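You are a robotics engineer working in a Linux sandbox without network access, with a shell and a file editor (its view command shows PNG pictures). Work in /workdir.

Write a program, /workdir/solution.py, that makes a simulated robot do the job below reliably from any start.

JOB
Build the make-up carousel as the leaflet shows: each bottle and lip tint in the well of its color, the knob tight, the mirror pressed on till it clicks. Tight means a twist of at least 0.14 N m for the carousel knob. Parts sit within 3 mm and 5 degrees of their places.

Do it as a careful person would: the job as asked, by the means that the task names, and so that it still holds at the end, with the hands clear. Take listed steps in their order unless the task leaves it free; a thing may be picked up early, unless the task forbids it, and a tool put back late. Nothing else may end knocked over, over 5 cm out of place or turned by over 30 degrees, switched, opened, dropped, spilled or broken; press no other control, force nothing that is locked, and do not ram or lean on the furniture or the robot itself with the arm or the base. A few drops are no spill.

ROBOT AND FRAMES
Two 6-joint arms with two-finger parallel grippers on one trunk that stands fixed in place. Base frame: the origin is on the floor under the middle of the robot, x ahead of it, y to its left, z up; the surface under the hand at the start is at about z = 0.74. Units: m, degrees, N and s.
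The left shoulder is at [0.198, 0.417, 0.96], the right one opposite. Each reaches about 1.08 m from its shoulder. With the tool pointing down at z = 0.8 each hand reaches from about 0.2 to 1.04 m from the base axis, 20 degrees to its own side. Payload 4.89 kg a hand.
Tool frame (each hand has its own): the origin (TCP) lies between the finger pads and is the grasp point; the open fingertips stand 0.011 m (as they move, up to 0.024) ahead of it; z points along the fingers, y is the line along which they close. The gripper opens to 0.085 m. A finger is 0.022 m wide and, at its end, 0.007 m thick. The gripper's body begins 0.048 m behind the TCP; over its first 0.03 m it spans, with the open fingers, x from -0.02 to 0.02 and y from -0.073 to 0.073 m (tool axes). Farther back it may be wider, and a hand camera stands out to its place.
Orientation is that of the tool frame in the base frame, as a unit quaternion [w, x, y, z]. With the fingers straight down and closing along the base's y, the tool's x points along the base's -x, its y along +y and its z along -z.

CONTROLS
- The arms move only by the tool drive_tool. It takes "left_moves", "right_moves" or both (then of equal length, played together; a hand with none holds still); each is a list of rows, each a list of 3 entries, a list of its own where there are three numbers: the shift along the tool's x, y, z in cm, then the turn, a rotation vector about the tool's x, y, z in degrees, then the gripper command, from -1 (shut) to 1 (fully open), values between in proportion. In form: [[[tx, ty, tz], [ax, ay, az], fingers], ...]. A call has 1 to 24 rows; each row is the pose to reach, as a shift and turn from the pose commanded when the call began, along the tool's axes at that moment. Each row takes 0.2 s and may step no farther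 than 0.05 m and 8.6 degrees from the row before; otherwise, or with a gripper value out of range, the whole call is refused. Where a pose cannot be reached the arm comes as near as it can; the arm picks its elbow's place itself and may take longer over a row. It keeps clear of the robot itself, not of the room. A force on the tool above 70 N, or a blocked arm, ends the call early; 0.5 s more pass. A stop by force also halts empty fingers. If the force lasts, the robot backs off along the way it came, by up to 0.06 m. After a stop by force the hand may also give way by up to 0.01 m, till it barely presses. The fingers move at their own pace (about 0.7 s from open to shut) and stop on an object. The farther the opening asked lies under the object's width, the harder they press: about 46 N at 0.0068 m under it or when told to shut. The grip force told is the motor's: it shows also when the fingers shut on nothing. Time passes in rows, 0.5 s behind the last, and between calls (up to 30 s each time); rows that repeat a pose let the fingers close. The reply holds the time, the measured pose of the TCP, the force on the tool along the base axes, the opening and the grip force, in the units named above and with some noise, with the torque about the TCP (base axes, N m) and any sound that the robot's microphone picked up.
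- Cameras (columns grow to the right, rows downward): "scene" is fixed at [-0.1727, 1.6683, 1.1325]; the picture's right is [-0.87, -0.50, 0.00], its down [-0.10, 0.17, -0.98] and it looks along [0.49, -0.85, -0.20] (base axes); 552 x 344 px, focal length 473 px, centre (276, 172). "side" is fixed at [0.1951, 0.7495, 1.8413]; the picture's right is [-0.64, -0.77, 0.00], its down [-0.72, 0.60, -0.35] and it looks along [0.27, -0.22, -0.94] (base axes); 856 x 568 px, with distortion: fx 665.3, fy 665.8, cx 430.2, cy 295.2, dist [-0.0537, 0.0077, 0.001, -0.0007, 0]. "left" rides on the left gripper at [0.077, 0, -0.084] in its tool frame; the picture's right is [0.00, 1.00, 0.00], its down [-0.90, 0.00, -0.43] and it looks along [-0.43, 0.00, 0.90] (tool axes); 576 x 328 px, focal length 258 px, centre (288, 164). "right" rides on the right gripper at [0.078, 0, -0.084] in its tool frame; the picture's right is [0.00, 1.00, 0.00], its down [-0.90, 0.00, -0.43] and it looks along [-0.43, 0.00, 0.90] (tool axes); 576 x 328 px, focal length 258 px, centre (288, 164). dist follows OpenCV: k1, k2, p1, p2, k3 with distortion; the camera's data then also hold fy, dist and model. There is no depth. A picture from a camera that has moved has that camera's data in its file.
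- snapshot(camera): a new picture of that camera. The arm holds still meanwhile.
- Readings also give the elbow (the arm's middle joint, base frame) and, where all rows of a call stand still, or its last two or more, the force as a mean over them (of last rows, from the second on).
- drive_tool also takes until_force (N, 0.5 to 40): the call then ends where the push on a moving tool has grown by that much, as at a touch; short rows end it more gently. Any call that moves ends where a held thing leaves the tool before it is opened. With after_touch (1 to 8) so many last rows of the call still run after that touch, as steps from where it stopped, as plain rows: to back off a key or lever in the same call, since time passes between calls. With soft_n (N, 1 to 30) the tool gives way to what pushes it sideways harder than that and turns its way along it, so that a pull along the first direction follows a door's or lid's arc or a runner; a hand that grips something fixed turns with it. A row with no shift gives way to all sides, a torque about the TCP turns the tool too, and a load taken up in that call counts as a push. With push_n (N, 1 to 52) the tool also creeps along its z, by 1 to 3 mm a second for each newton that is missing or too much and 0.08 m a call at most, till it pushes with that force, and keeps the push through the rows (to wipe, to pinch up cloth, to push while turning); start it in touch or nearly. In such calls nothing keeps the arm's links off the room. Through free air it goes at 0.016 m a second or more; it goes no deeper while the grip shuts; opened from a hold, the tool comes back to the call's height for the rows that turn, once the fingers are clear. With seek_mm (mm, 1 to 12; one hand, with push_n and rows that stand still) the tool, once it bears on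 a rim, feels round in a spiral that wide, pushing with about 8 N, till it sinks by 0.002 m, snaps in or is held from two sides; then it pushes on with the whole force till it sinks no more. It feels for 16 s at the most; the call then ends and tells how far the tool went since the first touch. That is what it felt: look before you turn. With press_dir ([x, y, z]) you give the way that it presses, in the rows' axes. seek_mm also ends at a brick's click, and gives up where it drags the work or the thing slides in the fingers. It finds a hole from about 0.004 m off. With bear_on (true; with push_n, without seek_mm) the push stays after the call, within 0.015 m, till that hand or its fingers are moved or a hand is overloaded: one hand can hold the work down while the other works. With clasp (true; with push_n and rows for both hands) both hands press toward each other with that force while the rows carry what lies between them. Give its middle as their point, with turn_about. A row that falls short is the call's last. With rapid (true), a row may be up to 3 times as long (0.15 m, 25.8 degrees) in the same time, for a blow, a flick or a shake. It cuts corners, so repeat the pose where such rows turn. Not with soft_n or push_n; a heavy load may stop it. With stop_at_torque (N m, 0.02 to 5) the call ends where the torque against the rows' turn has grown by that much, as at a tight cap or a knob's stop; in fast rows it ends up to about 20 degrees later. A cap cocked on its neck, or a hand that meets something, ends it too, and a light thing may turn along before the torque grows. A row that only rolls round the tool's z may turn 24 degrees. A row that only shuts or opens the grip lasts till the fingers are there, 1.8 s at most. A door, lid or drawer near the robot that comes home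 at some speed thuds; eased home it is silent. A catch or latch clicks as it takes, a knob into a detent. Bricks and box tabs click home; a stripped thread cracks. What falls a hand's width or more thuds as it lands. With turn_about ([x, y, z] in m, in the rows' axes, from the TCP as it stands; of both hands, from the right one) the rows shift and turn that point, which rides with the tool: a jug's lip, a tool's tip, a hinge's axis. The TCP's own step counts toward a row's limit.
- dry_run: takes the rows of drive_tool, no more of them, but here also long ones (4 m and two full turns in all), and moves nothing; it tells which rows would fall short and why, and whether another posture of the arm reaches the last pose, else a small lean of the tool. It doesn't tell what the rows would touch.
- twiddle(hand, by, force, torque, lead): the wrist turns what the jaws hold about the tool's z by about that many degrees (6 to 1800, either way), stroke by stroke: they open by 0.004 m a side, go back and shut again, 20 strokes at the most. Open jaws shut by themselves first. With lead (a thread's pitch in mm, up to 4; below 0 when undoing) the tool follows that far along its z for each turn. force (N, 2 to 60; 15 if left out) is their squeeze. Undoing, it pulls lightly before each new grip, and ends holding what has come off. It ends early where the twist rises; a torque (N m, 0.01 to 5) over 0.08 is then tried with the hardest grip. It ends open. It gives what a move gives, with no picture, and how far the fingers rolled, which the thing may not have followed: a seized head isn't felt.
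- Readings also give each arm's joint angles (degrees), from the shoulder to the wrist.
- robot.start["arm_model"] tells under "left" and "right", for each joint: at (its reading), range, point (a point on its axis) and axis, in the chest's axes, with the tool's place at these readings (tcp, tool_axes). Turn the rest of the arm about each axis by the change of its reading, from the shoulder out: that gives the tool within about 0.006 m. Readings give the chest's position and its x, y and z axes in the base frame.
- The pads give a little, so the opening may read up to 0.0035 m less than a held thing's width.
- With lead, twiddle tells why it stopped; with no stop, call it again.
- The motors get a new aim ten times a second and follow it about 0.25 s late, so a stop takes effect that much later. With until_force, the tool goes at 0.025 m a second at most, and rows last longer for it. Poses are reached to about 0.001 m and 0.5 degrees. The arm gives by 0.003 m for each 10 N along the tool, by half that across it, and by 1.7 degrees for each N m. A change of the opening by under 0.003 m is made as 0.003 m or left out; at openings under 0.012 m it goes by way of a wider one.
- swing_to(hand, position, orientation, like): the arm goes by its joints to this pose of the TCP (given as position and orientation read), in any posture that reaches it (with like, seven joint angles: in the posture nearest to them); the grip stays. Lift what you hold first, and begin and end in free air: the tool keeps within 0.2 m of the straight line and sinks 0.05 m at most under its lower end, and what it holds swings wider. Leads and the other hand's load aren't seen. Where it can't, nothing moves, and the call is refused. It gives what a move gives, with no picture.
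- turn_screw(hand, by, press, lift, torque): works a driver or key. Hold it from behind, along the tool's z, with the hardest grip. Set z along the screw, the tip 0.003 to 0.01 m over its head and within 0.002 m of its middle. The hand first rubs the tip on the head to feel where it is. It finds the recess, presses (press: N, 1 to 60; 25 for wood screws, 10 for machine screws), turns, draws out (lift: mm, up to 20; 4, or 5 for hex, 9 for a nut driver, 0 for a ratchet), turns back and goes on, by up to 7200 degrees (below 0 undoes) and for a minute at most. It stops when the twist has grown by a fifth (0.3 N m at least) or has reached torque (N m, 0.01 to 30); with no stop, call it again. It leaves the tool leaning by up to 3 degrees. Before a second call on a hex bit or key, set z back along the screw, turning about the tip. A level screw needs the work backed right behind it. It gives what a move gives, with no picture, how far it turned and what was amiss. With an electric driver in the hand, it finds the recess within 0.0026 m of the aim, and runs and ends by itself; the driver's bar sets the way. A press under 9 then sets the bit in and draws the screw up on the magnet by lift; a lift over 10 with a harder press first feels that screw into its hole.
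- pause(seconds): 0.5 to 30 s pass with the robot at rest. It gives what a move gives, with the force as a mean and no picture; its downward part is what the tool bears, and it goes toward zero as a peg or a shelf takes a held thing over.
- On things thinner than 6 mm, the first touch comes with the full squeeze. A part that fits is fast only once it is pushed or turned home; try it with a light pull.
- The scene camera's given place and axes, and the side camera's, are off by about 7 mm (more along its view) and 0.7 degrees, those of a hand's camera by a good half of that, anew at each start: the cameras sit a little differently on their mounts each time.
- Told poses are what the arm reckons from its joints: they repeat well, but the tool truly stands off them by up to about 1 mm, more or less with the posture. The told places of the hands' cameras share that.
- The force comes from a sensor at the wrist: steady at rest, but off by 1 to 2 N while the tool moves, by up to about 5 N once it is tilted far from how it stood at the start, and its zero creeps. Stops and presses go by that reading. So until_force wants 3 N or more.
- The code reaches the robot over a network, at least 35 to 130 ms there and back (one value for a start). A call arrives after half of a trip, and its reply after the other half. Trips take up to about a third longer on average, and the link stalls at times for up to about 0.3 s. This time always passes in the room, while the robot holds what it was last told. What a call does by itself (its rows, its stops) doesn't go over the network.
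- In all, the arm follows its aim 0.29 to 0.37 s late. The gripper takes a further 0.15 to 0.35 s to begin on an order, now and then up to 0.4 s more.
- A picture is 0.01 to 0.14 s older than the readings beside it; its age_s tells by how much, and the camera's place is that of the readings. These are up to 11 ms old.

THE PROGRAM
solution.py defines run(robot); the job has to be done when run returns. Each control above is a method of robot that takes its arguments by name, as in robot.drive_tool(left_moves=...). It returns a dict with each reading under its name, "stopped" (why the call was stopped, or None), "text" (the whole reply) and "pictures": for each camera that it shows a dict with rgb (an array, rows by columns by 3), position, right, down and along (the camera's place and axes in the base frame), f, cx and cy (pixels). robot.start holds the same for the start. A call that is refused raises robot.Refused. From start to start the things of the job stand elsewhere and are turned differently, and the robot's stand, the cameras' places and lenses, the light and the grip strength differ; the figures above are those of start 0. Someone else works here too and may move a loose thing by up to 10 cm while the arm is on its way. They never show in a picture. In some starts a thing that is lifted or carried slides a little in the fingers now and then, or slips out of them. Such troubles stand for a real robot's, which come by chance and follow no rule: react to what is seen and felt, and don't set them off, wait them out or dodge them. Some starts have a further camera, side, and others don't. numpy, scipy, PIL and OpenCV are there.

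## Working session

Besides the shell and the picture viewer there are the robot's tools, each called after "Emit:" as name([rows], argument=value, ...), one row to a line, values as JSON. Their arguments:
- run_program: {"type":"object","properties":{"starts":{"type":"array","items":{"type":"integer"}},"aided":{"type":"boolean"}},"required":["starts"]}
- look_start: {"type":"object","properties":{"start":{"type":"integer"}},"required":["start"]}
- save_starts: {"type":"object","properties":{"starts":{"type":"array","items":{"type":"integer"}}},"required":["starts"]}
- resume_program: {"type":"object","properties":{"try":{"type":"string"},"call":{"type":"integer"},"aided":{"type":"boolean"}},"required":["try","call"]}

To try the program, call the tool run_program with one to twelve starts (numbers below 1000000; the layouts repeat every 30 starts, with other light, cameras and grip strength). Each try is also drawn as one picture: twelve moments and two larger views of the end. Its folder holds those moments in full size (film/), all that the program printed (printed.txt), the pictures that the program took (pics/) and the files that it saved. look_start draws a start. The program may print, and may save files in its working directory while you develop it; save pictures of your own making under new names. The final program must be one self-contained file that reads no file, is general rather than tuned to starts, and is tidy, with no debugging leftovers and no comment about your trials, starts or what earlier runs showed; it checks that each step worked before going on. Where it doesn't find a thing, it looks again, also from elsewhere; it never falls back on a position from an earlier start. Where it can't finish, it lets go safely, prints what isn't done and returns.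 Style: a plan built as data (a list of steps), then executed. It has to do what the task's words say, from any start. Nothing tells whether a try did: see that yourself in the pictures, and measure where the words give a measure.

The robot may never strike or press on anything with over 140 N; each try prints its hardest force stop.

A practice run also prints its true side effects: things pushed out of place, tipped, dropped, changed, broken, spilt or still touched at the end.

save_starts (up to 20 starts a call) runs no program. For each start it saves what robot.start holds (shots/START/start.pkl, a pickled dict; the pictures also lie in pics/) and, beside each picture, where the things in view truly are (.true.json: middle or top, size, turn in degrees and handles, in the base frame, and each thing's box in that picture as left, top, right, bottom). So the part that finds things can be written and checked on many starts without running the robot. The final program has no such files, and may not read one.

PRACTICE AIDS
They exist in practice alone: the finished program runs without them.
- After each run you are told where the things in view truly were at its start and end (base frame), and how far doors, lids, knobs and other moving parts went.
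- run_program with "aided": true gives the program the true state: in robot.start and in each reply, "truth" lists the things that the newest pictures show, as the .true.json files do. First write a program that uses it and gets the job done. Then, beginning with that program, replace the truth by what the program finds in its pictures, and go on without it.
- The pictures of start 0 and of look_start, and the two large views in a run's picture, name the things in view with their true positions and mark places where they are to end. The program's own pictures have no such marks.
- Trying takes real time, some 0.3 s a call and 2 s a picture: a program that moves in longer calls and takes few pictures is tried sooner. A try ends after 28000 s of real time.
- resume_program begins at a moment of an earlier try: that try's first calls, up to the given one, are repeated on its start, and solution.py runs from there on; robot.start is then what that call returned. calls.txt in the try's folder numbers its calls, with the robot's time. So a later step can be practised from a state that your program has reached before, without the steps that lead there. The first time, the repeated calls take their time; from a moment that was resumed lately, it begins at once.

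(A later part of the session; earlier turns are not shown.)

```bash
cd /workdir && ls && wc -l src/*.py && cat build.sh && cat exp/dev.py
```

```text
__pycache__
build.sh
dev.json
exp
lg
old
pics
runs
shots
solution.py
src
start0
   222 src/a_geometry.py
   127 src/b_parts.py
    95 src/c_gripper.py
   335 src/d_fit.py
   138 src/f_scene.py
   317 src/g_hand.py
   291 src/h_search.py
   272 src/i_grasp.py
   305 src/j_look.py
   493 src/k_work.py
    32 src/l_plan.py
  2627 total
#!/bin/sh
# usage: build.sh [extra files appended]
cd /workdir && cat src/*.py "$@" > solution.py && python3 -m py_compile solution.py


# ======================= dev harness (not part of the solution) =======================
import pickle, json, os, time, traceback, glob, sys
DEV = json.load(open('/workdir/dev.json'))
WALL = {}; LOGF = None; T0 = time.time()
def say(*a):
    builtins.print(*a, file=LOGF, flush=True)
import builtins
print = lambda *a: say('  >', *a)
def mm(v, n=1): return np.round(np.asarray(v, float) * 1000, n).tolist()
class Spy:
    def __init__(s, robot, n=0):
        s.r, s.n, s.start, s.Refused, s.truth, s.t = robot, n, robot.start, robot.Refused, None, 0
    def __getattr__(s, name):
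        f = getattr(s.r, name)
        def g(**k):
            s.n += 1
            t0 = time.time(); rep = f(**k); WALL[name] = WALL.get(name, 0) + time.time() - t0
            s.t = rep.get('time_s', s.t)
            if rep.get('truth'): s.truth = rep['truth']
            opts = {a: b for a, b in k.items() if 'moves' not in a and a != 'press_dir'}
            side = 'right' if 'right_moves' in k or k.get('hand') == 'right' else 'left'
            if name == 'dry_run' and 'fall short' in rep['text']: say('    #%d dry' % s.n, rep['text'][:130])
            if name not in ('snapshot', 'dry_run') and (opts or rep.get('stopped') or abs(rep[side + '_contact_force'][2]) > 9 or 'sound' in rep['text']):
                txt = [l for l in rep['text'].split('\n') if not l.startswith(('left_', 'right_', 'chest', 'time_s', 'truth')) and 'joints allow' not in l]
                say('    #%d %s %s z=%.1f F=%s w=%.1f | %s' % (s.n, name[:5], opts, rep[side + '_position'][2] * 1e3, rep[side + '_contact_force'], rep[side + '_width'] * 1e3, ' '.join(txt).replace('the force on the tool changed by as much as was asked; the commanded pose now lies on the row\'s line, as far along as the tool got', 'TOUCH').replace(' (left hand)', '')[:DEV.get('text', 160)]))
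            return rep
        return g
def plain(P): return None if P is None else (P.p, P.R)
def state_of(b):
    T = b.scene.things; ix = lambda t: T.index(t) if t in T else None
    return dict(things=[(t.kind, plain(t.pose), t.score, ix(t.host)) for t in T], tray=(plain(b.scene.tray), b.scene.tray_half), leaflet=b.scene.leaflet.data,
                hands=[((plain(h.camera.given), plain(h.camera.error)), h.camera.tray_colour, h.camera.calibrated, h.asked, ix(h.load), plain(h.grip), plain(h.pose), h.opening) for h in b.hands], seen=b.lookout.last_seen)
def restore(b, S):
    sc = b.scene; sc.things = [Thing(k, Pose(*p), s) for k, p, s, h in S['things']]
    for t, (k, p, s, h) in zip(sc.things, S['things']): t.host = None if h is None else sc.things[h]
    sc.set_tray(Pose(*S['tray'][0]), S['tray'][1]); sc.leaflet = KDTree(S['leaflet']); b.lookout.last_seen = S['seen']
    for h, (m, c, cal, asked, load, grip, pose, w) in zip(b.hands, S['hands']):
        h.camera.given, h.camera.error, h.camera.tray_colour, h.camera.calibrated, h.asked = Pose(*m[0]), Pose(*m[1]), c, cal, asked
        h.load, h.grip = None if load is None else sc.things[load], grip and Pose(*grip)
def traced(cls, name, after):
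    f = getattr(cls, name)
    def g(self, *a, **k):
        fin = after(self, *a, **k)
        try: r = f(self, *a, **k)
        except Setback as e: say('  !', name, e); raise
        fin(r); return r
    setattr(cls, name, g)
def delta(frame, a, b): return '%s %s' % (mm(frame.R.T @ (b.p - a.p), 2), np.round(frame.R.T @ turn_of(b.R @ a.R.T), 1).tolist())
def t_accept(self, thing, seen):
    say('  seen', thing.kind, '%.2f' % seen.score, delta(B.cur.pose, thing.pose, seen.pose), 't%.0f' % seen.pose.tilt); return lambda r: 0
def t_host(self, host, views, *a, **k):
    p = host.pose; return lambda r: say('  host', host.kind, np.round(r, 2), delta(B.cur.pose, p, host.pose))
def t_load(self, hand, *a, **k):
    g = hand.grip; return lambda r: say('  load p%d' % B.shots, np.round(r, 2), delta(Pose(), g, hand.grip), 'w%.1f' % (hand.opening * 1e3), true_error(hand.load))
NAMES = {'carousel foot': 'foot', 'turntable bearing': 'bearing', 'large carousel tier': 'large tier', 'carousel divider': 'divider', 'carousel spacer': 'spacer', 'small carousel tier': 'small tier'}
def kind_of(n): return NAMES.get(n) or n.split()[0] + (' bottle' if 'lacquer' in n else ' tint' if 'tint' in n else '')
def true_error(thing):
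    T = B.robot.truth; T = T['things'] if isinstance(T, dict) else T or []
    T = [t for t in T if kind_of(t['name']) == thing.kind]
    if not T: return ''
    t = min(T, key=lambda t: np.linalg.norm(t['centre'] - thing.middle))
    return 'TRUE %s t%.0f/%.0f' % (mm(t['centre'] - thing.middle, 0), t['tilt'], thing.pose.tilt)
def t_take(self, thing, tr):
    g = tr.grasp; B.cur = tr.hand
    say('  take #%d' % B.robot.n, thing.kind, tr.hand.side, 'c%.0f lean %.0f world %.0f/%.0f tip %s gap %.0f' % (tr.cost, -np.degrees(np.arctan2(g.tool.R[2, 0], -g.tool.R[2, 2])), 180 - (tr.source @ g.tool).tilt, 180 - (tr.goal @ g.tool).tilt, mm(g.tool @ (UP * tip_reach(g.width)), 0), (tr.opening - g.width) * 500)); return lambda r: 0
def t_look(self):
    def fin(v):
        B.cur = self; B.shots += 1
        pickle.dump(dict(state_of(B), side=self.side, call=B.robot.n, truth=B.robot.truth), open('st/%03d.pkl' % B.shots, 'wb')); say('  pic', B.shots) if DEV.get('pics') else 0
    return fin
def checkpoint(b, i):
    b.hands[0].read(b.robot.pause(seconds=0.5))
    pickle.dump(dict(state_of(b), call=b.robot.n), open('cp%02d.pkl' % i, 'wb'))
    say('CP %d call %d t=%.0f cpu=%.0f pic=%d' % (i, b.robot.n, b.robot.t, time.process_time(), b.shots), PLAN[i].kind if i < len(PLAN) else '')
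def t_perform(self, step):
    i = [k for k, s in enumerate(PLAN) if s is step][0]
    if i > DEV.get('until', 99): raise KeyboardInterrupt
    if i != DEV.get('step'): checkpoint(self, i)
    return lambda r: 0
_run, _init = run, Builder.__init__
def b_init(self, robot):
    global B
    if DEV.get('resume'): robot.start = dict(robot.start, pictures=pickle.load(open('/workdir/runs/%s/start.pkl' % DEV['resume'], 'rb')))
    pickle.dump(robot.start['pictures'], open('start.pkl', 'wb'))
    _init(self, robot); B = self; self.cur, self.shots = self.hands[0], 0
    if DEV.get('resume'):
        S = pickle.load(open('/workdir/runs/%s/cp%02d.pkl' % (DEV['resume'], DEV['step']), 'rb')); restore(self, S); robot.n = S['call']
        self.lookout.survey = lambda: None
    perform, done = self.perform, PLAN[:DEV.get('step', 0)] + [PLAN[i] for i in DEV.get('skip', [])]
    self.perform = lambda step: None if any(step is s for s in done) else perform(step)
Builder.__init__ = b_init
for c, n, f in ((Lookout, 'accept', t_accept), (Lookout, 'follow_host', t_host), (Lookout, 'follow_load', t_load), (Builder, 'take', t_take), (Hand, 'look', t_look), (Builder, 'perform', t_perform)):
    traced(c, n, f)
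FIT = []
def t_fitting(self, *a):
    def fin(r): FIT[:] = [self]
    return fin
def t_height(label):
    def after(self, *a, **k):
        def fin(r):
            if FIT and FIT[0].hand is self and self.grip is not None and flat_distance(self.pose.p, FIT[0].seat.p) < 0.12:
                say('  > %s h=%s left=%s tw=%s' % (label, mm(FIT[0].height), mm(r) if isinstance(r, float) else '', self.twist))
        return fin
    return after
def t_gauge(self):
    g = self.hand.grip; return lambda r: say('  > gauge', delta(Pose(), g, self.hand.grip))
def t_seated(self, hand, thing, drop):
    seat = thing.pose.raised(-drop); return lambda seen: say('  > seated', thing.kind, round(seen.score, 2), mm(seen.pose.p - seat.p), 't%.1f' % seen.pose.tilt, 'drop', mm(drop), 'clicks', hand.clicks)
def t_align(self):
    say('  > align', round(turn_of(self.scene.one('large tier').pose.R @ self.scene.one('small tier').pose.R.T)[2], 1)); return lambda r: 0
def t_grasp(self, thing, width):
    return lambda r: 0
for c, n, f in ((Fitting, '__init__', t_fitting), (Hand, 'lower', t_height('lower')), (Hand, 'press_down', t_height('pressed')), (Hand, 'roll', t_height('roll')), (Fitting, 'gauge', t_gauge), (Lookout, 'find_on_seat', t_seated), (Fitting, 'align', t_align)):
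    traced(c, n, f)
_arrive, _seat = Fitting.arrive, Step.seat
DROPS = {}
def d_arrive(self):
    i = [k for k, s in enumerate(PLAN) if s is self.step][0]; hand = self.hand
    if i in DROPS and hand.load:
        share = DROPS.pop(i); hand.partner.park(); path = hand.route(self.hover)
        if path:
            k = min(len(path) - 1, int(share * len(path))); hand.drive(path[:k - 3]) if k > 3 else 0
            rows = path[max(0, k - 3):k + 4]; rows += rows[-1:] * 2
            kw = hand.rows(rows); j = min(k, 3)
            for r in list(kw.values())[0][j:]: r[2] = float(min(1, 2 * (hand.opening + 0.012) / FULL_OPENING - 1))
            hand.read(hand.robot.drive_tool(**kw)); say('  DROP', hand.load.kind, '%d/%d' % (k, len(path)), mm(hand.load.middle, 0))
            load, hand.load = hand.load, None; hand.jaws(0.0); hand.load, hand.has_lost_hold = load, True
            raise Setback('forced drop of ' + load.kind)
    _arrive(self)
Fitting.arrive = d_arrive
def d_seat(self, scene):
    P = _seat(self, scene)
    return P @ Pose(R=turn(z=DEV.get('twist', 0))) if self.kind == 'small tier' else P
Step.seat = d_seat
def run(robot):
    rng = np.random.default_rng(int(abs(sum(robot.start['right_position']) * 1e4)) + int(np.sum(robot.start['pictures']['left']['rgb'][::50, ::50])))
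    for group in DEV.get('drops', []): DROPS[int(rng.choice(group))] = rng.uniform(0.1, 0.9)
    global LOGF
    LOGF = open('log.txt', 'w'); os.makedirs('st', exist_ok=True)
    try: _run(Spy(robot))
    except KeyboardInterrupt: pass
    except Exception: say(traceback.format_exc()[-400:] if not isinstance(sys.exception(), Setback) else ''); builtins.print('EXC', traceback.format_exc()[-60:])
    builtins.print(open('log.txt').read().count('CP '), 'CPs', [l.strip()[2:] for l in open('log.txt') if 'Trying' in l or 'Stopping' in l][-4:])
    import resource; say('MB', resource.getrusage(0).ru_maxrss >> 10)
    say('END t=%.0f cpu=%.0f wall=%.0f' % (B.robot.t, time.process_time(), time.time() - T0), {k: round(v) for k, v in WALL.items()})
```

```bash
cd /workdir && cat src/k_work.py src/l_plan.py
```

```text
# ---------------------------------------------------------------------------
# Taking parts and putting them in their places
# ---------------------------------------------------------------------------

TOUCH, LIGHT_TOUCH, HELD_PUSH, FINGERTIP_PUSH = 5.0, 3.5, 32.0, 52.0
STRADDLE = 16 * MM
CREEP = 1 * MM
LOOK_HEIGHT = 0.03
TOLERANCE = 3 * MM
ATTEMPTS = 10
LOOKED_AT_CLOSELY = ("bearing", "knob", "mirror")
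UNMOVED = ("foot", *STANDS)
STROKES, TIGHT = 20, 0.21
WELL_PLAY = 1.0
DIPS = [np.zeros(3)] * 2 + [toward(137.5 * k) * 0.45 * k ** 0.5 * MM for k in range(1, 14)]


@dataclass(frozen=True)
class Step:
    """A part and its seat, in millimetres and degrees in the frame of its host.

    entry: the height at which its underside first meets the host; bite: how far it then goes in freely, if not
    all the way.
    yaw: its turn, if that matters; like: the part that it is to be turned like.
    finish: what is done once it is in. spare: how far above its seat it is let go.
    stretch: how widely it is moved along its x and y to find the way in.
    """
    kind: str
    host: str
    height: float
    entry: float
    at: tuple = (0.0, 0.0)
    yaw: float = None
    like: str = None
    finish: str = "leave"
    bite: float = None
    spare: float = 0.0
    stretch: tuple = (1.0, 1.0)

    def seat(self, scene):
        host = scene.one(self.host).pose
        axes = scene.one(self.like).pose.R if self.like else host.R @ turn(z=self.yaw or 0.0)
        return Pose(host @ (np.append(self.at, self.height) * MM), axes)

    @property
    def depth(self):
        return (self.entry - self.height) * MM

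    def landing(self, scene):
        return Landing(self.seat(scene).raised(self.spare * MM), self.depth - self.spare * MM + LOOK_HEIGHT,
                       spin_cost=40.0 * bool(self.like))

    def suits(self, grasp):
        """A part to be screwed on has to be held on the tool's axis, and one to be pressed on by its flat faces."""
        if self.finish == "screw":
            return grasp.tool.axis[2] < -0.999 and np.hypot(*grasp.tool.p[:2]) < 0.1 * MM
        return self.finish != "press" or grasp.width < 10 * MM


class Fitting:
    """The last stretch of a held part's way, from just over its host to its seat."""

    def __init__(self, step, transfer, lookout):
        self.step, self.transfer, self.lookout, self.scene = step, transfer, lookout, lookout.scene
        self.hand, self.thing = transfer.hand, transfer.hand.load
        self.spin = step.seat(self.scene).inverse @ transfer.goal.raised(-step.spare * MM)
        self.deck = self.scene.top_deck()
        self.marks = [self.scene.one("large tier")] if step.finish == "align" else []
        self.marks += [self.deck] + ([self.scene.one("knob")] if step.host == "knob" else [])
        self.views, self.clicks = [], self.hand.clicks

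    @property
    def seat(self):
        return self.step.seat(self.scene) @ self.spin

    def tool_at(self, height):
        """Where the tool is when the part is that high over its seat."""
        return self.seat.raised(height) @ self.hand.grip.inverse

    @property
    def height(self):
        return self.hand.pose.p[2] - self.tool_at(0.0).p[2]

    @property
    def hover(self):
        return self.tool_at(self.step.depth + LOOK_HEIGHT)

    def arrive(self):
        lowest = self.tool_at(self.step.spare * MM if self.hand.load else 0.0)
        if not self.hand.travel_over(lowest, self.hover.p[2] - lowest.p[2]):
            raise Setback(f"no way to the {self.step.host}")

    def withdraw(self):
        hand = self.hand
        hand.drive(straight(hand.pose, hand.pose.raised(max(0.0, self.hover.p[2] - hand.pose.p[2])), 0.02))

    def look(self, **options):
        """Brings the load and the carousel up to date, and tells whether the carousel seems to be gone."""
        lookout = self.lookout
        self.views.append(self.hand.look())
        lookout.follow_load(self.hand, self.views[-1], **options)
        scores = [lookout.follow_host(mark, self.views, self.thing)
                  for mark in self.marks if lookout.showing(self.views, mark, SHOWN)]
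        return max(scores, default=SEEN) < SEEN

    @property
    def hides_deck(self):
        return not self.lookout.showing([self.hand.sight(self.hand.pose)], self.deck, WELL_SHOWN)

    def line_up(self):
        hand = self.hand
        if self.step.host in ("foot", "knob") or self.hides_deck:
            self.views += hand.look_from_both_sides(self.deck)
            hand.move(self.hover)
        if self.look() and self.lookout.doubt_carousel():
            raise Setback("the carousel is no longer where it was")
        if hand.pose.gap(self.hover)[0] > 8 * MM:
            self.arrive()
            self.look()
        if hand.lower(self.tool_at(self.step.depth + 4 * MM), TOUCH) > SEATED:
            self.gauge()
        self.look()

    def gauge(self):
        """Feels how low the part hangs in the fingers by setting it on the rim beside its opening."""
        hand, depth = self.hand, self.step.depth
        aside = toward(heading_of(hand.pose.R) + 90) * 4.5 * MM
        self.withdraw()
        hand.move(self.hover.moved(aside))
        if hand.lower(self.tool_at(depth - 9 * MM).moved(aside), LIGHT_TOUCH, 2 * CREEP) > SEATED:
            hand.grip = hand.pose.inverse @ self.thing.pose.raised(depth - self.height)
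        hand.move(hand.pose.raised(depth + 6 * MM - self.height))

    def find_way_in(self):
        """Dips the part into its opening, a little to one side and another where it catches."""
        hand, depth = self.hand, self.step.depth
        bite, overshoot = (self.step.bite * MM, 0.0) if self.step.bite else (depth, 5 * MM)
        for dip in DIPS:
            offset = self.seat.R[:, :2] @ (dip[:2] * self.step.stretch)
            hand.move(self.tool_at(depth + 2.5 * MM).moved(offset))
            left = hand.lower(self.tool_at(depth - bite - overshoot).moved(offset), LIGHT_TOUCH, CREEP) - overshoot
            if abs(left) < min(bite / 2, TOLERANCE):
                return
            self.views = []
            self.gauge()
            if self.hides_deck:
                self.withdraw()
                self.line_up()
            self.look(trust=1.0)
        raise Setback(f"the {self.step.kind} does not go in")

    def leave(self):
        return True

    def sink(self):
        """Lowers the part to its seat, and presses it there if it stops short."""
        hand, spare = self.hand, self.step.spare * MM
        goal = hand.pose.raised(spare - self.height)
        if self.height > spare + 8 * MM:
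            hand.lower(goal.raised(4 * MM), TOUCH)
        hand.lower(goal.raised(0.0 if spare else -5 * MM), LIGHT_TOUCH, CREEP)
        if self.height > spare + SEATED:
            hand.press_down(goal, HELD_PUSH)
        return True

    def align(self):
        """Turns the small tier like the large one by the part that is held in its well."""
        hand, tier = self.hand, self.scene.one(self.step.host)
        error = turn_of(self.scene.one("large tier").pose.R @ tier.pose.R.T)[2]
        if abs(error) > 2.5:
            start, reach = hand.pose, np.clip(error + WELL_PLAY * np.sign(error), -15, 15)
            hand.drive([start.turned(turn(z=angle), tier.pose.p) for angle in np.linspace(0, reach, 10)[1:]], until_force=4.0)
            turned = turn_of(hand.pose.R @ start.R.T)[2]
            self.scene.relocate(tier, tier.pose @ Pose(R=turn(z=turned - np.clip(turned, -WELL_PLAY, WELL_PLAY))))
        return True

    def push(self):
        """Starts a tight part on the post and sends it home with the fingertips."""
        self.sink()
        self.let_go()
        return self.push_home()

    def press(self):
        """Presses the part onto its pin, and tells whether it has clicked."""
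        self.hand.lower(self.tool_at(-3 * MM), LIGHT_TOUCH, CREEP)
        if self.hand.press_down(self.tool_at(-2 * MM), HELD_PUSH) < 2 * MM and self.hand.clicks == self.clicks:
            raise Setback(f"the {self.step.kind} has missed its pin")
        return self.hand.clicks > self.clicks

    def push_home(self):
        """Pushes on the part's top with the fingertips, which straddle the post if it is on that."""
        hand, opening = self.hand, STRADDLE if self.step.host == "foot" else 0.0
        for _ in range(4):
            tool = Planner(hand, self.thing).push(self.seat, opening, self.step.depth + LOOK_HEIGHT)
            if tool is None:
                break
            hand.grip = tool.inverse @ self.seat
            hand.jaws(opening)
            if not hand.travel_over(tool, self.step.depth + LOOK_HEIGHT):
                continue
            hand.lower(tool.raised(-3 * MM), TOUCH)
            hand.press_down(tool.raised(-3 * MM), FINGERTIP_PUSH)
            self.thing.pose = hand.pose @ hand.grip
            self.withdraw()
            return self.step.finish != "press" or hand.clicks > self.clicks
        return False

    def screw(self):
        """Runs the knob down its thread stroke by stroke and tightens it."""
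        hand = self.hand
        hand.lower(self.tool_at(SEATED), 3.0, CREEP)
        hand.load, self.thing.pose = None, self.seat
        for _ in range(STROKES):
            if hand.roll_left < 60:
                self.regrip()
            pace = ROW_ROLL if self.height > 2 * MM else 15.0
            if hand.roll(hand.roll_left, pace, push_n=3, stop_at_torque=0.08)["stopped"] and self.tighten():
                return True
        return False

    def regrip(self):
        """Takes a new hold with the wrist rolled back, and tells the twist felt with open fingers."""
        hand = self.hand
        held, back = hand.pose, hand.roll_left - 2 * ROLL_LIMIT
        hand.jaws(self.transfer.release)
        hand.roll(back, ROW_ROLL)
        hand.drive([held @ Pose(R=turn(z=back))] * 2)
        idle = hand.twist
        hand.grasp(self.thing, self.transfer.grasp.width)
        return idle

    def tighten(self):
        """Turns on in small steps while the twist grows, bearing down so that the foot stays; tells if it is tight."""
        hand, idle = self.hand, self.regrip()
        for count in range(16):
            hand.roll(3.0, 3.0, push_n=15)
            twist = hand.twist - idle
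            if twist > TIGHT or twist < 0.01 * (count - 2):
                break
        hand.drive([hand.pose] * 4, push_n=1)
        if twist > TIGHT:
            print(f"The {self.step.kind} is tight at {twist:.2f} N m.")
        return twist > TIGHT

    def take_again(self):
        """Takes a new hold of the part where it has stayed."""
        hand = self.hand
        hand.grip = self.transfer.grasp.tool.inverse
        self.arrive()
        hand.lower(self.tool_at(self.thing.pose.p[2] - self.seat.p[2]), TOUCH)
        hand.grasp(self.thing, self.transfer.grasp.width)
        hand.load = self.thing

    def let_go(self):
        self.hand.load = None
        self.hand.jaws(self.transfer.release)
        self.withdraw()

    def carry_out(self, *actions):
        """Does these and then the step's finish, lets go, and tells whether the finish was felt to work."""
        done = False
        try:
            for action in actions:
                action()
            done = getattr(self, self.step.finish)()
        except Setback:
            if self.hand.load and not self.hand.is_empty:
                self.withdraw()
                raise
        self.let_go()
        return done

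    def send_home(self, is_down):
        """Works once more on a part that leans, or has stayed high, or has not been felt to hold."""
        if is_down or self.step.finish == "screw":
            return self.carry_out(self.take_again)
        if self.step.host in ("foot", "knob"):
            return self.push_home()
        return self.carry_out(self.take_again, self.withdraw, self.line_up, self.find_way_in)

    def complete(self):
        """Puts the part in and makes sure that it sits: by its twist or click, or else by pictures.

        One that has stayed high is sent home again.
        """
        thing, lookout, step = self.thing, self.lookout, self.step
        self.arrive()
        done = self.carry_out(self.line_up, self.find_way_in)
        for tries_left in (2, 1, 0):
            drop = np.clip(thing.pose.p[2] - self.seat.p[2], 0.0, step.depth)
            thing.host, thing.pose = self.scene.one(step.host), self.seat.raised(drop)
            if done and step.finish in ("screw", "press"):
                return None
            seen = lookout.find_on_seat(self.hand, thing, drop)
            height, thing.pose = seen.pose.p[2] - self.seat.p[2], self.seat
            is_on_post = done and step.host == "foot"
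            if seen.score < SEEN or (flat_distance(seen.pose.p, self.seat.p) > TOLERANCE and not is_on_post):
                return lookout.find_off_seat(thing, seen, done and drop < step.spare * MM + TOLERANCE)
            if thing.kind in LARGE_PARTS:
                thing.pose = Pose(self.seat.p, turn_onto(seen.pose.axis, UP) @ seen.pose.R)
            is_down = done and height < (SEATED if tries_left else TOLERANCE)
            if is_down and (seen.pose.tilt < 2.5 or not tries_left):
                return None
            if tries_left:
                thing.pose = thing.pose.raised(height)
                done = self.send_home(is_down)
        raise Failure(f"the {thing.kind} does not go home")


class Builder:
    def __init__(self, robot):
        self.robot, self.scene = robot, Scene()
        self.hands = left, right = [Hand(robot, side, self.scene) for side in ("left", "right")]
        left.partner, right.partner = right, left
        self.lookout = Lookout(self.scene, self.hands)
        self.transfer, self.moved_aside = None, []

    def direct(self, step, thing, without=()):
        """The best transfer straight to the seat, sparing the second hand where the first does well."""
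        def burden(transfer):
            return transfer.cost + 15 * (not transfer.hand.camera.calibrated) + 8 * len(transfer.hand.shunned)

        options = []
        for hand in self.hands:
            if not options or burden(options[0]) > 25:
                options += filter(None, [Planner(hand, thing, without).transfer([step.landing(self.scene)], step.suits)])
        return min(options, default=None, key=burden)

    def direct_moves(self, step, thing):
        for transfer in itertools.islice(iter(lambda: self.direct(step, thing), None), ATTEMPTS):
            yield thing, transfer, True

    def detours(self, thing):
        """Transfers to free spots on the tray."""
        for hand in self.hands:
            planner = Planner(hand, thing)
            yield from itertools.islice(filter(None, map(planner.transfer, planner.rests())), 4)

    def moves(self, step, things):
        """What may be moved to get one of the things to its seat, the surest first: each with its transfer, and
        whether that ends on the seat. A thing for which there seems to be no way is looked at closely."""
        for thing in things:
            if thing.pose.tilt < 2 and thing.score > DOUBTFUL and thing.kind not in LOOKED_AT_CLOSELY:
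                yield from self.direct_moves(step, thing)
            self.lookout.inspect(thing)
            yield from self.direct_moves(step, thing)
        thing, seat, detours = things[0], step.seat(self.scene), []
        for transfer in self.detours(thing):
            detours.append(transfer)
            if self.direct(step, Thing(thing.kind, self.scene.at_rest(transfer.goal)), [thing]):
                yield thing, transfer, False
        neighbours = sorted((other for other in self.scene.loose()
                             if other not in (thing, *self.moved_aside) and other.kind not in UNMOVED),
                            key=lambda other: min(flat_distance(other.middle, thing.middle),
                                                  flat_distance(other.middle, seat.p) - 0.07))[:3]
        for count, other in enumerate(neighbours):
            if self.direct(step, thing, neighbours[:count + 1]):
                yield from ((other, transfer, False) for transfer in self.detours(other))
        yield from ((thing, transfer, False) for transfer in detours)
        yield from ((other, transfer, False) for other in neighbours for transfer in self.detours(other))

    def attempt(self, step):
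        """Moves one part, and tells whether that has brought the step's part to its seat."""
        scene, lookout = self.scene, self.lookout
        lookout.find(step.kind)
        things = sorted(scene.loose(step.kind), key=lambda each: (
            flat_distance(each.middle, scene.one("foot").pose.p) > SHAPES["large tier"].radius,
            each.pose.tilt > 2, flat_distance(each.middle, self.hands[0].arm.base)))
        for mover, transfer, ends_on_seat in self.moves(step, things):
            if self.approach(transfer):
                self.take(mover, transfer)
                if ends_on_seat:
                    Fitting(step, transfer, lookout).complete()
                elif self.set_down(transfer.goal):
                    self.moved_aside.append(mover)
                else:
                    raise Setback(f"no way to set the {mover.kind} down")
                return ends_on_seat
        raise Failure(f"there is no way to take the {step.kind}")

    def approach(self, transfer):
        """Brings the open hand over the place where it is to grasp, if there is a way."""
        hand, tool = transfer.hand, transfer.source @ transfer.grasp.tool
        self.lookout.calibrate(hand)
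        hand.asked = transfer.opening
        return hand.travel_over(tool, HOVER)

    def take(self, thing, transfer):
        hand, grasp, lookout = transfer.hand, transfer.grasp, self.lookout
        self.transfer, thing.pose = transfer, transfer.source
        views = [hand.look(), *hand.look_from_both_sides(thing)]
        lookout.confirm(thing, views)
        lookout.check_others(thing, views)
        tool = thing.pose @ grasp.tool
        hand.move(tool.raised(HOVER))
        if hand.lower(tool.raised(2 * MM), TOUCH + 2) > 2 * MM:
            hand.shunned.append(tool)
            lookout.lose(thing)
            raise Setback(f"something is in the way of the {thing.kind}")
        views.append(hand.look())
        lookout.confirm(thing, views)
        transfer.source = thing.pose
        is_flat = (thing.pose @ thing.shape.cloud)[:, 2].max() < self.scene.ground(thing.middle) + 6 * MM
        hand.move((thing.pose @ grasp.tool).raised(-MM * is_flat))
        off = (thing.pose @ grasp.tool).inverse @ hand.pose.p
        try:
            hand.grasp(thing, grasp.width)
        except Setback:
            lookout.lose(thing)
            raise
        hand.load, hand.grip = thing, Pose(-off * [1, 0, 1]) @ grasp.tool.inverse
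        hand.move(hand.pose.raised(0.025), step=0.01)
        lookout.follow_load(hand, hand.look())

    def let_go(self, rise):
        hand = self.transfer.hand
        hand.load = None
        hand.jaws(max(hand.asked, self.transfer.release))
        hand.drive(straight(hand.pose, hand.pose.raised(rise), 0.02))

    def set_down(self, pose):
        """Leaves the load in that pose on what bears it there, if there is a way."""
        hand = self.transfer.hand
        thing, tool = hand.load, pose @ hand.grip.inverse
        if not hand.travel_over(tool, 0.04):
            return False
        hand.lower(tool.raised(4 * MM), TOUCH)
        hand.lower(tool.raised(-5 * MM), 3.0, CREEP)
        self.let_go(HOVER)
        thing.pose = self.scene.at_rest(pose)
        return True

    def put_back(self):
        """Lays the load where it was taken from, or else in the same way on a free spot of the tray."""
        hand, source = self.transfer.hand, self.transfer.source
        thing, planner = hand.load, Planner(hand, hand.load)
        spots = itertools.product(self.scene.free_spots(thing, hand.arm.base, 6), range(0, 360, 45))
        for pose in [source] + [self.scene.on_ground(thing.shape, Pose(spot, turn(z=yaw) @ source.R))
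                                for spot, yaw in spots]:
            tool = pose @ hand.grip.inverse
            if (hand.can_take(tool)
                    and planner.room_cost(tool, self.transfer.grasp.width, self.transfer.opening, HOVER) < np.inf):
                self.transfer.release = self.transfer.opening
                if self.set_down(pose):
                    return self.lookout.lose(thing)
        raise Failure(f"there is no room to put the {thing.kind} down")

    def recover(self):
        """Gets the working hand empty and clear after a setback."""
        if self.transfer:
            hand = self.transfer.hand
            for _ in range(3):
                with contextlib.suppress(Setback):
                    if hand.load and not hand.is_empty:
                        self.put_back()
            if hand.load and not hand.is_empty:
                raise Failure(f"the {hand.load.kind} cannot be put down")
            if hand.load:
                self.lookout.lose(hand.load)
            self.let_go(0.03)
            self.transfer = None

    def clear_hands(self):
        with contextlib.suppress(Setback, Failure):
            self.recover()
            for hand in self.hands:
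                hand.park()

    def survey(self):
        for tries_left in (2, 1, 0):
            try:
                return self.lookout.survey()
            except Setback as setback:
                if not tries_left:
                    raise
                print(f"Looking again: {setback}.")

    def perform(self, step):
        self.moved_aside.clear()
        for hand in self.hands:
            hand.shunned.clear()
        for _ in range(ATTEMPTS):
            try:
                done = self.attempt(step)
                self.transfer = None
                if done:
                    return
            except Setback as setback:
                print(f"Trying again: {setback}.")
                self.recover()
        raise Failure(f"the {step.kind} could not be put in its place")


# ---------------------------------------------------------------------------
# The job, in the leaflet's order
# ---------------------------------------------------------------------------

POST_TOP = 160.5

PLAN = [
    Step("bearing", "foot", 20.0, POST_TOP, finish="push", bite=5.0, spare=117.0),
    Step("large tier", "foot", 29.3, POST_TOP, finish="sink", bite=5.0),
    *[Step("divider", "large tier", PLATE, 16.5, toward(yaw)[:2] * SLOT_RADIUS, yaw, stretch=(3.5, 0.6))
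      for yaw in (0, 90, 180, 270)],
    *[Step(f"{colour} bottle", "large tier", PLATE, 16.0, WELLS[colour]) for colour in BOTTLES],
    Step("spacer", "foot", 62.5, POST_TOP, finish="sink", bite=5.0),
    Step("small tier", "foot", 109.0, POST_TOP, like="large tier", finish="sink", bite=5.0),
    Step("washer", "foot", 147.2, POST_TOP, finish="sink", bite=5.0, spare=5.8),
    Step("knob", "foot", 150.7, POST_TOP, finish="screw", bite=3.4),
    *[Step(f"{colour} tint", "small tier", PLATE, 16.0, WELLS[colour], finish="align") for colour in TINTS],
    Step("mirror", "knob", 20.1, 29.3, like="small tier", finish="press", bite=4.5),
]


def run(robot):
    builder, to_do = Builder(robot), list(PLAN)
    try:
        builder.survey()
        while to_do:
            builder.perform(to_do[0])
            to_do.pop(0)
        print("The carousel is built, and the mirror has clicked.")
    except (Setback, Failure) as trouble:
        print(f"Stopping: {trouble}. Not done: {', '.join(step.kind for step in to_do)}.")
    builder.clear_hands()
```

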